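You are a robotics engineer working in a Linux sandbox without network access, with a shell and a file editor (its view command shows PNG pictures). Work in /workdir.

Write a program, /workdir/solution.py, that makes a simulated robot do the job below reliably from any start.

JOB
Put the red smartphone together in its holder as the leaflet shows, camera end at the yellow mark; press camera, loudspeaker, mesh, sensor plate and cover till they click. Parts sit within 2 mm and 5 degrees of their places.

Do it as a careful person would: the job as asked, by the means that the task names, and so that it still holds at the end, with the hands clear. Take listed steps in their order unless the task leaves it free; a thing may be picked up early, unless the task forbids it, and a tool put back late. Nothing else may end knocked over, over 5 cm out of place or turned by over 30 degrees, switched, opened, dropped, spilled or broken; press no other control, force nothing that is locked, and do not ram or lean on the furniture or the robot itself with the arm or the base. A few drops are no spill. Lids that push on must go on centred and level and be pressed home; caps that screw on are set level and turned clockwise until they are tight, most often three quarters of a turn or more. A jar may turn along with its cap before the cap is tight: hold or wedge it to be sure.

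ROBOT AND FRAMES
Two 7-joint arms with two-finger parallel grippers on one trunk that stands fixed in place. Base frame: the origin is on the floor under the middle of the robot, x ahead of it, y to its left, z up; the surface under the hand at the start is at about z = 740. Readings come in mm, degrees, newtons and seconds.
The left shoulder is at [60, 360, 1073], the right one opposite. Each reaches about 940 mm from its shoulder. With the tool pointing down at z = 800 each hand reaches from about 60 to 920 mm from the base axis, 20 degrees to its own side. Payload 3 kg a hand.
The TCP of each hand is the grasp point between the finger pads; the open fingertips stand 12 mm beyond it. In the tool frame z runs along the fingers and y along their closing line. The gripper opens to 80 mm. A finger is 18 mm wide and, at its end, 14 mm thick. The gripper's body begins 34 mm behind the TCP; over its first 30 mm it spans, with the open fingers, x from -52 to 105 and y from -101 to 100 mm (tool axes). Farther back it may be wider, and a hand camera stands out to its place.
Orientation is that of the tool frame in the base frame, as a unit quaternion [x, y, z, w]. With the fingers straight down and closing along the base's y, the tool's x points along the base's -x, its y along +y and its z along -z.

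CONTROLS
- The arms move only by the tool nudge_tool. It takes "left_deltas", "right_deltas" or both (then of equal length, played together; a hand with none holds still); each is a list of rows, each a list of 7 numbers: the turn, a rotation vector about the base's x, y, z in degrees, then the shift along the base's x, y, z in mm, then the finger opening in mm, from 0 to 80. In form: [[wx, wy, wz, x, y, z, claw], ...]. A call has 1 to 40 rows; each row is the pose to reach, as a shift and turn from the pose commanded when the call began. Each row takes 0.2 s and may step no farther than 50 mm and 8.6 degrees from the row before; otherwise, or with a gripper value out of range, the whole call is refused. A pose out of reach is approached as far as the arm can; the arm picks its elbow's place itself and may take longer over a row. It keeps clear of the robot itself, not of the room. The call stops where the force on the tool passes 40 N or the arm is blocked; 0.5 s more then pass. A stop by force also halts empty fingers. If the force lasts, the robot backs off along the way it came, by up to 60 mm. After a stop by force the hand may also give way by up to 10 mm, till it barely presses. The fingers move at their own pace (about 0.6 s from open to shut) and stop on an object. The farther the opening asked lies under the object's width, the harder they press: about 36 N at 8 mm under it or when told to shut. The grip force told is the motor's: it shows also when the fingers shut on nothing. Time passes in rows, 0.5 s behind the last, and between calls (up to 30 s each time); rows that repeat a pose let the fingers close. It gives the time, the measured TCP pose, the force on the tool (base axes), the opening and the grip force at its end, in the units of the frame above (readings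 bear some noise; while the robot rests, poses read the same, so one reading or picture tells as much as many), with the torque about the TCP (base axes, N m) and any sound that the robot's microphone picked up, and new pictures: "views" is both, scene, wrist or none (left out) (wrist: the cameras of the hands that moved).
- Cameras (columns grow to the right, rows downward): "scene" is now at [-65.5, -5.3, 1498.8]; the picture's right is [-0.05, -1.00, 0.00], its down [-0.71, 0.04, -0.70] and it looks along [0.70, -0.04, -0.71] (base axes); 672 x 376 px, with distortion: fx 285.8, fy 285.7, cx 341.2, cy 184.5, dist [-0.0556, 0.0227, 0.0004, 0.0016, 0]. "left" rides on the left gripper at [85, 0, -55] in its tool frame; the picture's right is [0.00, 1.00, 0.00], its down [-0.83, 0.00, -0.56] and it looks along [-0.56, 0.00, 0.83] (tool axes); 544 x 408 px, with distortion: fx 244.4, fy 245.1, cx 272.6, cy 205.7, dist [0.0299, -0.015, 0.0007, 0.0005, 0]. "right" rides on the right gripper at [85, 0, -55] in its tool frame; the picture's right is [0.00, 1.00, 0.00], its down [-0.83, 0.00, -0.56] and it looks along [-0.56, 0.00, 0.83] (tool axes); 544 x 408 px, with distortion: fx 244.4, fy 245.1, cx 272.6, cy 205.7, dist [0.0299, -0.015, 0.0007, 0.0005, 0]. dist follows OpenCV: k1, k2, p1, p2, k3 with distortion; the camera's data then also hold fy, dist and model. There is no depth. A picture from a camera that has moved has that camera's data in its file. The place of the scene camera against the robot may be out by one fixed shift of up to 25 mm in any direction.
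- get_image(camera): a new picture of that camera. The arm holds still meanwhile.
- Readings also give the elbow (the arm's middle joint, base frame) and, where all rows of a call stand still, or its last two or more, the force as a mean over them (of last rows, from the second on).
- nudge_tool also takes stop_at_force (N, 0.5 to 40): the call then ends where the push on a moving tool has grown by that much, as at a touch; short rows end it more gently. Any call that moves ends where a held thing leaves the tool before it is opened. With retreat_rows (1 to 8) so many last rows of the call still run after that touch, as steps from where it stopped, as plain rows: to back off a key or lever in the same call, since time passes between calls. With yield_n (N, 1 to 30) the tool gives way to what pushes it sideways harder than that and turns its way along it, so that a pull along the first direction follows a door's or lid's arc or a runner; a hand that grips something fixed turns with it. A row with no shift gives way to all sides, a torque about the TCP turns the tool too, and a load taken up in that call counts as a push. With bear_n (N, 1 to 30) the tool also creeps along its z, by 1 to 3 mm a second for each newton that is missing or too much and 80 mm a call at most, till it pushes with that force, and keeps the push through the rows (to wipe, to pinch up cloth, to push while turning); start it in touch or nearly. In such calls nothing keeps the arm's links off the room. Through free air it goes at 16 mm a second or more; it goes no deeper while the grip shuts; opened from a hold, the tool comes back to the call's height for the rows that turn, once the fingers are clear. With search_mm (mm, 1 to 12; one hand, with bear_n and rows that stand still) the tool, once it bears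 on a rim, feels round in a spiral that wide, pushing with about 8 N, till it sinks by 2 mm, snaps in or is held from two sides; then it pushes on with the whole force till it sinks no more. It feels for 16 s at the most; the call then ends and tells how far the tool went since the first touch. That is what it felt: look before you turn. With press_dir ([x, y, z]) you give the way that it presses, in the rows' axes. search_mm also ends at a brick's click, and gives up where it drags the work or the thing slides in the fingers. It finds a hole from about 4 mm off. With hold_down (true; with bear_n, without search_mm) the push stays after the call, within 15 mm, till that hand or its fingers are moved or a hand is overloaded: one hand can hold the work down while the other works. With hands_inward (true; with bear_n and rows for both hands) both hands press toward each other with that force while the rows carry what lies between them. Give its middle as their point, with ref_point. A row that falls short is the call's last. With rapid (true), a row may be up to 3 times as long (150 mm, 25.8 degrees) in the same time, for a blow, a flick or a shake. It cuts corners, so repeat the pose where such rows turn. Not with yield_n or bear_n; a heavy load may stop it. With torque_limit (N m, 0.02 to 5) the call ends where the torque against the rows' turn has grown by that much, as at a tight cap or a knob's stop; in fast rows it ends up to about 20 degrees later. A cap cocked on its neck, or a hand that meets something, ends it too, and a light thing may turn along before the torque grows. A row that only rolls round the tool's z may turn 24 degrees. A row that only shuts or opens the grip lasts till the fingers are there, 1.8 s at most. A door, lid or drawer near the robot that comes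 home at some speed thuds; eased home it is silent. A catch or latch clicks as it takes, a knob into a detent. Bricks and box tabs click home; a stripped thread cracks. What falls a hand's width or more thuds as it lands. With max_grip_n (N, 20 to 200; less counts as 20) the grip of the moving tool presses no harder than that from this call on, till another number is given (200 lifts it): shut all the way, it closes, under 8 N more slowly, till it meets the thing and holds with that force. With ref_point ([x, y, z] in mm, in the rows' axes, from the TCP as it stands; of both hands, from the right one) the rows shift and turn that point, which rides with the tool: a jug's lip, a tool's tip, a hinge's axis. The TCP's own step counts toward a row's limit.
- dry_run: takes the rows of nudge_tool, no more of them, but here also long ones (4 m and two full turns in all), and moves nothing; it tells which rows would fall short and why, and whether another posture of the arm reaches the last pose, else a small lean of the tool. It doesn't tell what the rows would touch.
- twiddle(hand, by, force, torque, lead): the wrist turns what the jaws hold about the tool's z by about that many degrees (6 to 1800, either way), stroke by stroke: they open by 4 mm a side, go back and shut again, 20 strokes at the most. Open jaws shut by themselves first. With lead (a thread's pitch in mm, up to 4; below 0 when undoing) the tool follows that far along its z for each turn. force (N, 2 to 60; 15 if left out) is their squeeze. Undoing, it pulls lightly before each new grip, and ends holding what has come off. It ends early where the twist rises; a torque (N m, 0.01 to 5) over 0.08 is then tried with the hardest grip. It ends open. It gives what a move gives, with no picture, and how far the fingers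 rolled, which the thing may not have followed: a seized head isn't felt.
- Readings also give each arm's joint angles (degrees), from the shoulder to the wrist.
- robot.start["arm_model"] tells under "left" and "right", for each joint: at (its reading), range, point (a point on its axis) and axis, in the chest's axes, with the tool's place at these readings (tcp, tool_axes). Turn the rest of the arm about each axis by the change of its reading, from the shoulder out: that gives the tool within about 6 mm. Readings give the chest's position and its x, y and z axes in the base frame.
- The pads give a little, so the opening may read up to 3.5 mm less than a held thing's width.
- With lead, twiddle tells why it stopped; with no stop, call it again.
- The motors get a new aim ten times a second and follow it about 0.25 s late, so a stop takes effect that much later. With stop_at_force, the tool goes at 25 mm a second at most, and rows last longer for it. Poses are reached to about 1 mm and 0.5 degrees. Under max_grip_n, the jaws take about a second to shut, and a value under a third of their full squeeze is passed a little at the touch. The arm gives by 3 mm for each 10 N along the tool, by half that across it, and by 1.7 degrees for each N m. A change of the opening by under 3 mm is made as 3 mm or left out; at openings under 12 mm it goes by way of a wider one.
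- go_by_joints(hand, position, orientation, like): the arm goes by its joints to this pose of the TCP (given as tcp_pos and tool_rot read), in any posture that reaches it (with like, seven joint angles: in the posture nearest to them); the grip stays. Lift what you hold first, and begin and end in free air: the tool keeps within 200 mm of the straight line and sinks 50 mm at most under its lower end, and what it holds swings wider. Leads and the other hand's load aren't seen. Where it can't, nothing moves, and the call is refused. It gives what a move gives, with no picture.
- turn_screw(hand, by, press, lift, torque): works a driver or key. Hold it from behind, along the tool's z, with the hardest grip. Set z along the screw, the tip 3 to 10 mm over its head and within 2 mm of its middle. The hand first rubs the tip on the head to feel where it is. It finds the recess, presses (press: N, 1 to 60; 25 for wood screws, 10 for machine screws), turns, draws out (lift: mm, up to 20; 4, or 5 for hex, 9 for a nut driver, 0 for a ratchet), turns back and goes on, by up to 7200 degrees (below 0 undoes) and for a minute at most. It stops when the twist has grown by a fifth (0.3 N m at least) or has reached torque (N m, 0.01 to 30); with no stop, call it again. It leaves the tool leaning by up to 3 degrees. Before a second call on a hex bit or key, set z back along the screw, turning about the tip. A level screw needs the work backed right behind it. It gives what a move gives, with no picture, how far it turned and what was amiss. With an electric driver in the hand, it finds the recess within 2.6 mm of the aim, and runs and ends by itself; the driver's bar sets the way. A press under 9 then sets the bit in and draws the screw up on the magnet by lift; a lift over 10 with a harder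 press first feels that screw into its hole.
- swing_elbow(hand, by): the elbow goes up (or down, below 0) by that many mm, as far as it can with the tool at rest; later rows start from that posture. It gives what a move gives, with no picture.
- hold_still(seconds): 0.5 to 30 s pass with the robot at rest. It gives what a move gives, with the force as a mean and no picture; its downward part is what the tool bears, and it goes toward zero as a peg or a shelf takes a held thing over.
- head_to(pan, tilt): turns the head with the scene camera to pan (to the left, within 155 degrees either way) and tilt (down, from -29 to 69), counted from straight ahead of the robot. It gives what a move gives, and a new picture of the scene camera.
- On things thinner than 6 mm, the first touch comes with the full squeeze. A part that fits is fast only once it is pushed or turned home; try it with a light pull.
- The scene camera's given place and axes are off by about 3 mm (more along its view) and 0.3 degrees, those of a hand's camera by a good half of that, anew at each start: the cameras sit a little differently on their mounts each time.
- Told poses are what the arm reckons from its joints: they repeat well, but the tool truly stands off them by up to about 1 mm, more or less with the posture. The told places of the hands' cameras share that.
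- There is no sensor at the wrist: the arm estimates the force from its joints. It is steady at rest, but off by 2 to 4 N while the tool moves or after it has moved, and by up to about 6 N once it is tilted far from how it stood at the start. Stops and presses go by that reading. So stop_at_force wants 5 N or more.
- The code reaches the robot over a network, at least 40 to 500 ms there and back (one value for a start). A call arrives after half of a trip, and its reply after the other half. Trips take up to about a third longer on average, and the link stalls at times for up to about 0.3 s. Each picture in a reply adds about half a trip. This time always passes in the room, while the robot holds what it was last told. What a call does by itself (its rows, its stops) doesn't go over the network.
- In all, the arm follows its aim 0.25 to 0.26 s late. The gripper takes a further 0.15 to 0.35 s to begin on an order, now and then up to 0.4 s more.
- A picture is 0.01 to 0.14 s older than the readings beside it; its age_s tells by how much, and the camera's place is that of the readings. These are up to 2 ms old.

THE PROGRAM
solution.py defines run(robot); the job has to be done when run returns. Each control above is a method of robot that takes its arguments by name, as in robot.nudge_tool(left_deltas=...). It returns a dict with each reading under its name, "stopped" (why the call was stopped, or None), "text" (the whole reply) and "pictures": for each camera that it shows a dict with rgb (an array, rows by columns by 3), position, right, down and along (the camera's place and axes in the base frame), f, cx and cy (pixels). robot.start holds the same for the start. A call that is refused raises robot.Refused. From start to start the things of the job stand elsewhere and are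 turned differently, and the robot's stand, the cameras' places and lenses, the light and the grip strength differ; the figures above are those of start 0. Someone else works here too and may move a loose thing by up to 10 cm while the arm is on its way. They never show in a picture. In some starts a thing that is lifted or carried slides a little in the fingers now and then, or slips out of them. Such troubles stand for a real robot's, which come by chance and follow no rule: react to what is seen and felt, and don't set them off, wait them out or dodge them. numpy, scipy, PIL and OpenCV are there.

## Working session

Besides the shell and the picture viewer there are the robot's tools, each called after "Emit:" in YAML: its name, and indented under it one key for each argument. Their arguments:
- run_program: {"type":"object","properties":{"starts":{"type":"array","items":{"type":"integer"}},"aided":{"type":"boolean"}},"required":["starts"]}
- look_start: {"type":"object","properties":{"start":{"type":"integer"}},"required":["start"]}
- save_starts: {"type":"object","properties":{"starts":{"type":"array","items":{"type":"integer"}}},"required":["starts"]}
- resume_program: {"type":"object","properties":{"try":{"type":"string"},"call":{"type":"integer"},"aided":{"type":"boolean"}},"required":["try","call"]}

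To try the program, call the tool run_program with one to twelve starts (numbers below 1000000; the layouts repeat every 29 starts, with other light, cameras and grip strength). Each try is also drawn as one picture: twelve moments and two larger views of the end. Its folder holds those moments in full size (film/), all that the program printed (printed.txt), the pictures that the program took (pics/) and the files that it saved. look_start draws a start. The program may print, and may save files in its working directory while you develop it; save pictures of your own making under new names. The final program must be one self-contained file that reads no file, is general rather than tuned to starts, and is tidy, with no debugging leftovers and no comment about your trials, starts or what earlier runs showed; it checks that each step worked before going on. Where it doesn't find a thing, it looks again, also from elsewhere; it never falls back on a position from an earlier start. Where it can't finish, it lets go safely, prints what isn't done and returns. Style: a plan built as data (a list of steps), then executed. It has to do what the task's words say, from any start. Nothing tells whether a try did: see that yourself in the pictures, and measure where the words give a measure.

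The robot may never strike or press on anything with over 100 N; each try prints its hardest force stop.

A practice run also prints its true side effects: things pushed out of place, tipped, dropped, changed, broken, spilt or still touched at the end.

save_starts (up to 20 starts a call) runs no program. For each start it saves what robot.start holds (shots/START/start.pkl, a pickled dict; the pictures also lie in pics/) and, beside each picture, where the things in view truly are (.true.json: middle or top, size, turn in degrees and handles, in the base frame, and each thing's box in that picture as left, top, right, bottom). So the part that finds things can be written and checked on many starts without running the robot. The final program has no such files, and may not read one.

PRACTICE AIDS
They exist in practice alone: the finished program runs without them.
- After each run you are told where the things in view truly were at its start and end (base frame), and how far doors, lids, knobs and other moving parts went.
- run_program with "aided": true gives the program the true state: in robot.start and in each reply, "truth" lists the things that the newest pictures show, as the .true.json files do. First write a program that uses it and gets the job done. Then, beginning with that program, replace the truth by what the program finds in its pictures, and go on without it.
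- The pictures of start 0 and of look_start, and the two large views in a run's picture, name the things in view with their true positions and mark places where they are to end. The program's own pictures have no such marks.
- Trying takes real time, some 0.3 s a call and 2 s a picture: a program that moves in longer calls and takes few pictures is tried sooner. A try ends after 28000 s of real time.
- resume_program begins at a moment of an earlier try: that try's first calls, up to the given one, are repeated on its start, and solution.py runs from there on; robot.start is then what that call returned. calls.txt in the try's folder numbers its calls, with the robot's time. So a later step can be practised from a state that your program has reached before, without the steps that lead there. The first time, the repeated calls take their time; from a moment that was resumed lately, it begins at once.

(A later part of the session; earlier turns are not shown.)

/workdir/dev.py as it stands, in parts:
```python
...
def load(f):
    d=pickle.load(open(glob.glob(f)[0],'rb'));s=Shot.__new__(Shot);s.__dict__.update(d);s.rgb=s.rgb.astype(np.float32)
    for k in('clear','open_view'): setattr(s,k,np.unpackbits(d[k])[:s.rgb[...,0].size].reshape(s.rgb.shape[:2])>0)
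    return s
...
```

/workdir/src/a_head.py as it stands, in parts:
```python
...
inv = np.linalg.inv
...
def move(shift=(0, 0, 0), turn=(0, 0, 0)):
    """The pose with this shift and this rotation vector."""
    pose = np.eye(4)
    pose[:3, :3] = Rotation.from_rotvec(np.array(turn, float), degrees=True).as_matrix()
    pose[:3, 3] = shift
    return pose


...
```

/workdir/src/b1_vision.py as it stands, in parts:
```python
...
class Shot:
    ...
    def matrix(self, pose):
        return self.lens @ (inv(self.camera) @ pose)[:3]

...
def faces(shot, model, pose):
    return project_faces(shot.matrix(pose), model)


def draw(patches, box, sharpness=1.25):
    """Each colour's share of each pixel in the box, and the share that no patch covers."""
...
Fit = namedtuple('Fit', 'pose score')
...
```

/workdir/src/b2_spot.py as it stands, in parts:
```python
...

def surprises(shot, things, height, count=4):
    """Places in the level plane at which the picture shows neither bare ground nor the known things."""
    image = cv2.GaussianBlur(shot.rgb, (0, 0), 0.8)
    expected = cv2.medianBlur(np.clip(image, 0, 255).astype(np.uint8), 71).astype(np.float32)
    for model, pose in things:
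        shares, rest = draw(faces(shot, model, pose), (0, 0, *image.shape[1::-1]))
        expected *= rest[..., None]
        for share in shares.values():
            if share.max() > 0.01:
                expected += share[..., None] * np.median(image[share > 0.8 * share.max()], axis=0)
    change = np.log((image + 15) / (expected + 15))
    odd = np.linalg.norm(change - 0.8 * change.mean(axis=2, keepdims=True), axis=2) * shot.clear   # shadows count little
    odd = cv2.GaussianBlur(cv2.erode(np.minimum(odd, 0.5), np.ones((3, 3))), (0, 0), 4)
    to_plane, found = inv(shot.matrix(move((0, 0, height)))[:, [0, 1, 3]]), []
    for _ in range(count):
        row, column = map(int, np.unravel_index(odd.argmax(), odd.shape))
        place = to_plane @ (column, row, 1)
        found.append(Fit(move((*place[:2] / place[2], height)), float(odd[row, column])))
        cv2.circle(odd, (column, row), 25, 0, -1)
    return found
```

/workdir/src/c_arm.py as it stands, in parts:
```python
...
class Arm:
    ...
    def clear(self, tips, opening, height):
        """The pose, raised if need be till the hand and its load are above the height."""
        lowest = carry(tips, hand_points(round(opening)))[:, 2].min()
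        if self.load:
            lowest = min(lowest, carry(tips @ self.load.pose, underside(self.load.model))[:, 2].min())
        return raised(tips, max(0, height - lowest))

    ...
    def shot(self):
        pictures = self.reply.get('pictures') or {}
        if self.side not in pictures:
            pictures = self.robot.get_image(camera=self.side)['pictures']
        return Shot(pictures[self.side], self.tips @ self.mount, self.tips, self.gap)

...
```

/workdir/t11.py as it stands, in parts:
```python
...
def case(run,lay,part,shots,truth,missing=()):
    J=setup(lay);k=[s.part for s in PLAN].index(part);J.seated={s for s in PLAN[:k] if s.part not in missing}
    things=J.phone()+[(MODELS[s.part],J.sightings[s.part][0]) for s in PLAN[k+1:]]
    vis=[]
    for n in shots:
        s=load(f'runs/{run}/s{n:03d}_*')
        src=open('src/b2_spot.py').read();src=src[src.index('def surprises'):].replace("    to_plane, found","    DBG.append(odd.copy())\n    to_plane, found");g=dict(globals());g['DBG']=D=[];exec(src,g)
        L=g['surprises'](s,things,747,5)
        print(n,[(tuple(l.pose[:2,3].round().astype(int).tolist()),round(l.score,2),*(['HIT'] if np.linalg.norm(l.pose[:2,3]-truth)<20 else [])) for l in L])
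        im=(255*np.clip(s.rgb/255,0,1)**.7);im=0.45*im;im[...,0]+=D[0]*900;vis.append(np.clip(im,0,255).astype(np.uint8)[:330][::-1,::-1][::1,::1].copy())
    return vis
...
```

View /workdir/m.png

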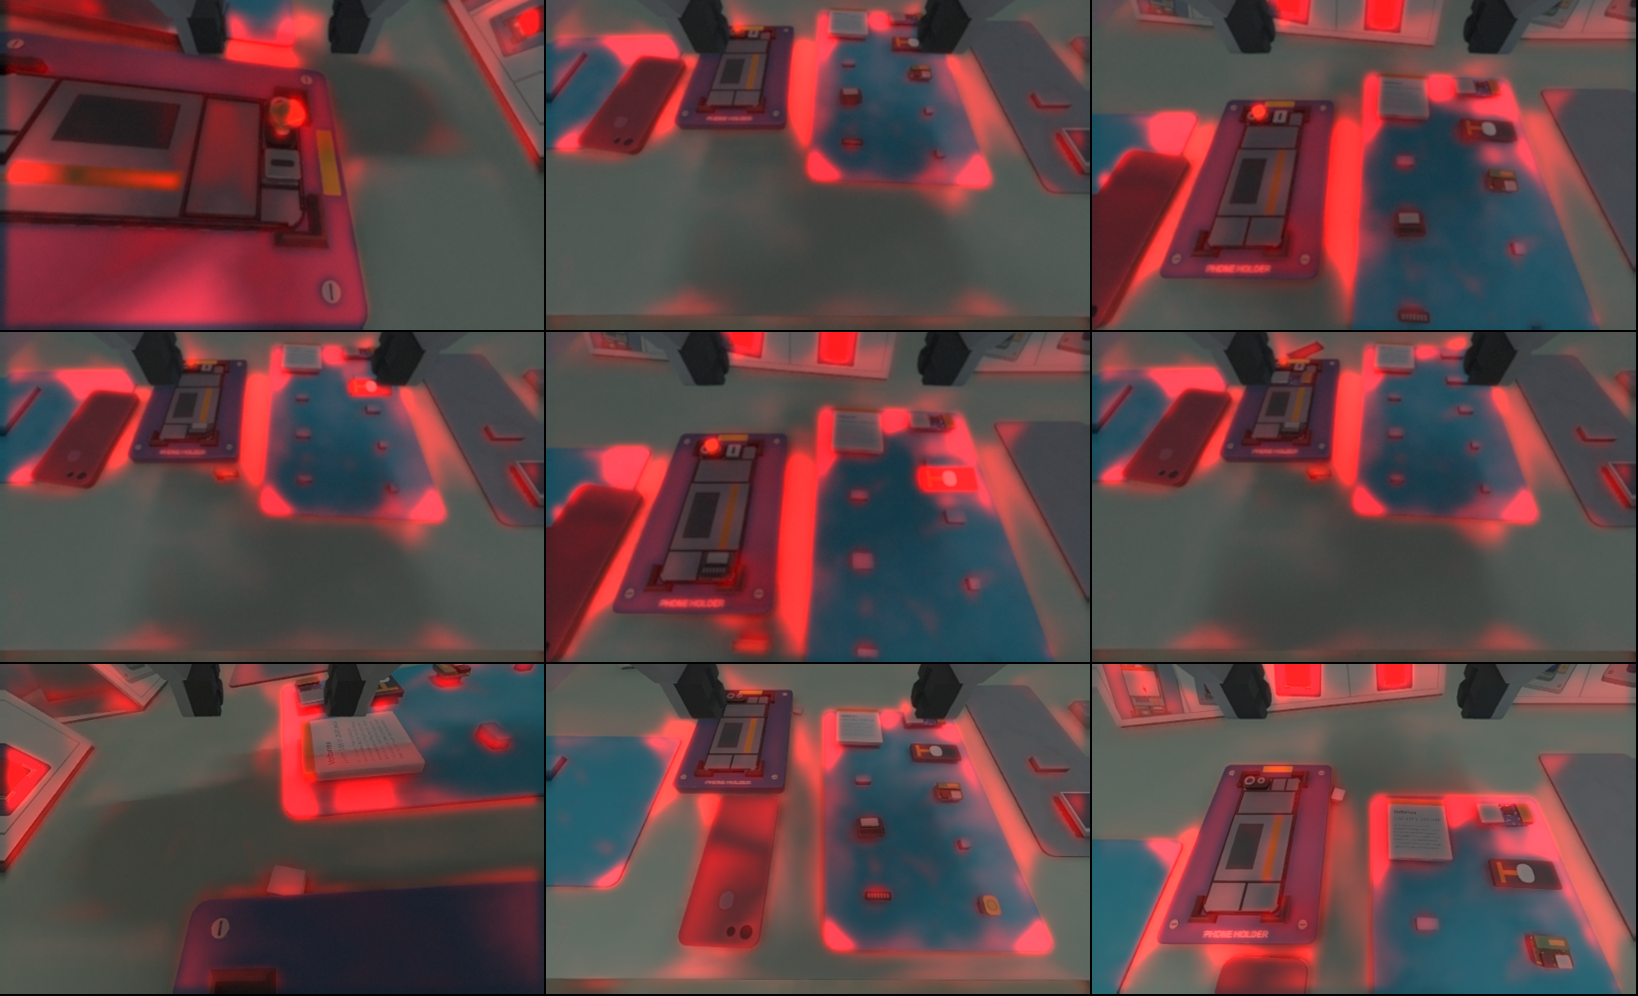

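```bash
cd /workdir; python - <<'E'
s=open('/workdir/src/b2_spot.py').read()
s=s[:s.index('def surprises')]+'''def surprises(shot, earlier, things, height, count=3):
    """Places in a level plane that look neither as in an earlier picture, nor like bare ground or a known thing."""
    image = cv2.GaussianBlur(shot.rgb, (0, 0), 0.8)
    size = image.shape[1::-1]
    now, then = (one.matrix(move((0, 0, height)))[:, [0, 1, 3]] for one in (shot, earlier))
    as_before = cv2.warpPerspective(cv2.GaussianBlur(earlier.rgb, (0, 0), 0.8), now @ inv(then), size)
    seen = shot.clear * (cv2.warpPerspective(earlier.clear.astype(np.float32), now @ inv(then), size) > 0.99)
    as_drawn = cv2.medianBlur(np.clip(image, 0, 255).astype(np.uint8), 41).astype(np.float32)
    for model, pose in things:
        shares, rest = draw(faces(shot, model, pose), (0, 0, *size))
        as_drawn = as_drawn * rest[..., None] + sum(
            share[..., None] * np.median(image[share >= 0.8 * share.max()], axis=0) for share in shares.values())

    def oddness(expected):
        """A change of colour counts fully; one of brightness, which may be a shadow's, counts little."""
        hue = [rgb / (rgb.mean(axis=2, keepdims=True) + 20) for rgb in (image, expected)]
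        light = np.log((image.mean(axis=2) + 20) / (expected.mean(axis=2) + 20))
        return np.minimum(np.linalg.norm(hue[0] - hue[1], axis=2) + 0.3 * np.abs(light), 0.5)

    odd = cv2.GaussianBlur(cv2.erode(np.minimum(oddness(as_before), oddness(as_drawn)) * seen, None), (0, 0), 3)
    found = []
    for _ in range(count):
        row, column = map(int, np.unravel_index(odd.argmax(), odd.shape))
        place = inv(now) @ (column, row, 1)
        found.append(Fit(move((*place[:2] / place[2], height)), float(odd[row, column])))
        cv2.circle(odd, (column, row), 25, 0, -1)
    return found
'''
open('/workdir/src/b2_spot.py','w').write(s)
s=open('t11.py').read()
s=s.replace('''"    to_plane, found","    DBG.append(odd.copy())\\n    to_plane, found"''','''"    found = []","    DBG.append(odd.copy())\\n    found = []"''')
s=s.replace("L=g['surprises'](s,things,747,5)","b=min(B,key=lambda b:np.linalg.norm(b.camera[:3,3]-s.camera[:3,3]));L=g['surprises'](s,b,things,745,3)").replace("    vis=[]\n","    vis=[];B=[load(f'runs/{run}/s{n:03d}_*') for n in range(6,14)]\n")
open('t11.py','w').write(s)
E
time python t11.py
```

```text
56 [((812, -2), 0.49, 'HIT'), ((689, 11), 0.39), ((705, -41), 0.38)]
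57 [((731, 175), 0.19), ((829, -9), 0.19), ((767, 176), 0.17)]
58 [((831, 8), 0.26), ((694, -21), 0.12), ((759, -157), 0.11)]
59 [((819, 8), 0.4), ((683, -233), 0.11), ((798, -50), 0.11)]
60 [((818, -7), 0.41), ((688, -46), 0.21), ((687, -7), 0.17)]
61 [((682, 192), 0.15), ((798, -8), 0.14, 'HIT'), ((1187, -78), 0.13)]
62 [((804, -15), 0.18, 'HIT'), ((684, 190), 0.13), ((727, 300), 0.13)]
63 [((816, -44), 0.37), ((696, 210), 0.18), ((680, 202), 0.17)]
64 [((816, -27), 0.41, 'HIT'), ((789, -8), 0.24, 'HIT'), ((742, 172), 0.19)]
110 [((678, -49), 0.35), ((698, 6), 0.34), ((694, -8), 0.33)]
111 [((777, -228), 0.48), ((653, -70), 0.32, 'HIT'), ((770, -258), 0.27)]
112 [((779, -240), 0.48), ((832, 11), 0.24), ((652, -68), 0.24, 'HIT')]
113 [((775, -225), 0.5), ((774, -257), 0.49), ((820, 9), 0.4)]
114 [((776, -226), 0.5), ((774, -258), 0.5), ((818, -6), 0.42)]
115 [((779, -247), 0.47), ((652, -72), 0.39, 'HIT'), ((695, -51), 0.17)]
116 [((793, -14), 0.18), ((726, 300), 0.16), ((693, -59), 0.16)]
117 [((816, -43), 0.38), ((693, 210), 0.19), ((706, 265), 0.19)]
118 [((815, -27), 0.41), ((651, -67), 0.34, 'HIT'), ((649, -88), 0.31, 'HIT')]
170 [((818, -11), 0.5), ((1024, -197), 0.49), ((1175, -51), 0.49)]
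171 [((862, -45), 0.35, 'HIT'), ((652, -69), 0.33), ((829, -7), 0.21)]
172 [((831, 9), 0.27), ((652, -69), 0.24), ((856, -263), 0.18)]
173 [((865, -49), 0.44, 'HIT'), ((844, -21), 0.4, 'HIT'), ((820, 9), 0.36)]
174 [((866, -47), 0.44, 'HIT'), ((846, -21), 0.42, 'HIT'), ((818, -7), 0.41)]
175 [((652, -71), 0.4), ((860, -41), 0.4, 'HIT'), ((854, -274), 0.21)]
176 [((799, -17), 0.25), ((693, -57), 0.23), ((724, 299), 0.16)]
177 [((865, -42), 0.46, 'HIT'), ((816, -43), 0.38), ((706, 266), 0.25)]
178 [((864, -43), 0.47, 'HIT'), ((816, -27), 0.4), ((651, -67), 0.33)]
41 [((788, -74), 0.49), ((1036, -127), 0.46), ((988, -100), 0.43)]
42 [((615, 275), 0.19), ((628, 260), 0.19), ((654, 258), 0.16)]
43 [((693, 41), 0.15), ((809, 86), 0.15), ((632, 297), 0.14)]
44 [((656, 297), 0.2), ((671, 297), 0.19), ((699, 297), 0.19)]
45 [((803, 93), 0.2), ((660, 260), 0.2), ((674, 260), 0.2)]
46 [((707, 262), 0.19), ((695, 69), 0.19), ((681, -65), 0.12)]
47 [((695, 81), 0.17), ((810, 53), 0.11), ((719, 53), 0.09)]
48 [((771, 71), 0.18), ((749, 70), 0.14), ((805, 54), 0.14)]
49 [((689, 55), 0.22), ((792, 47), 0.21), ((797, 7), 0.2, 'HIT')]
real	0m10.424s
user	0m10.035s
sys	0m0.261s
```

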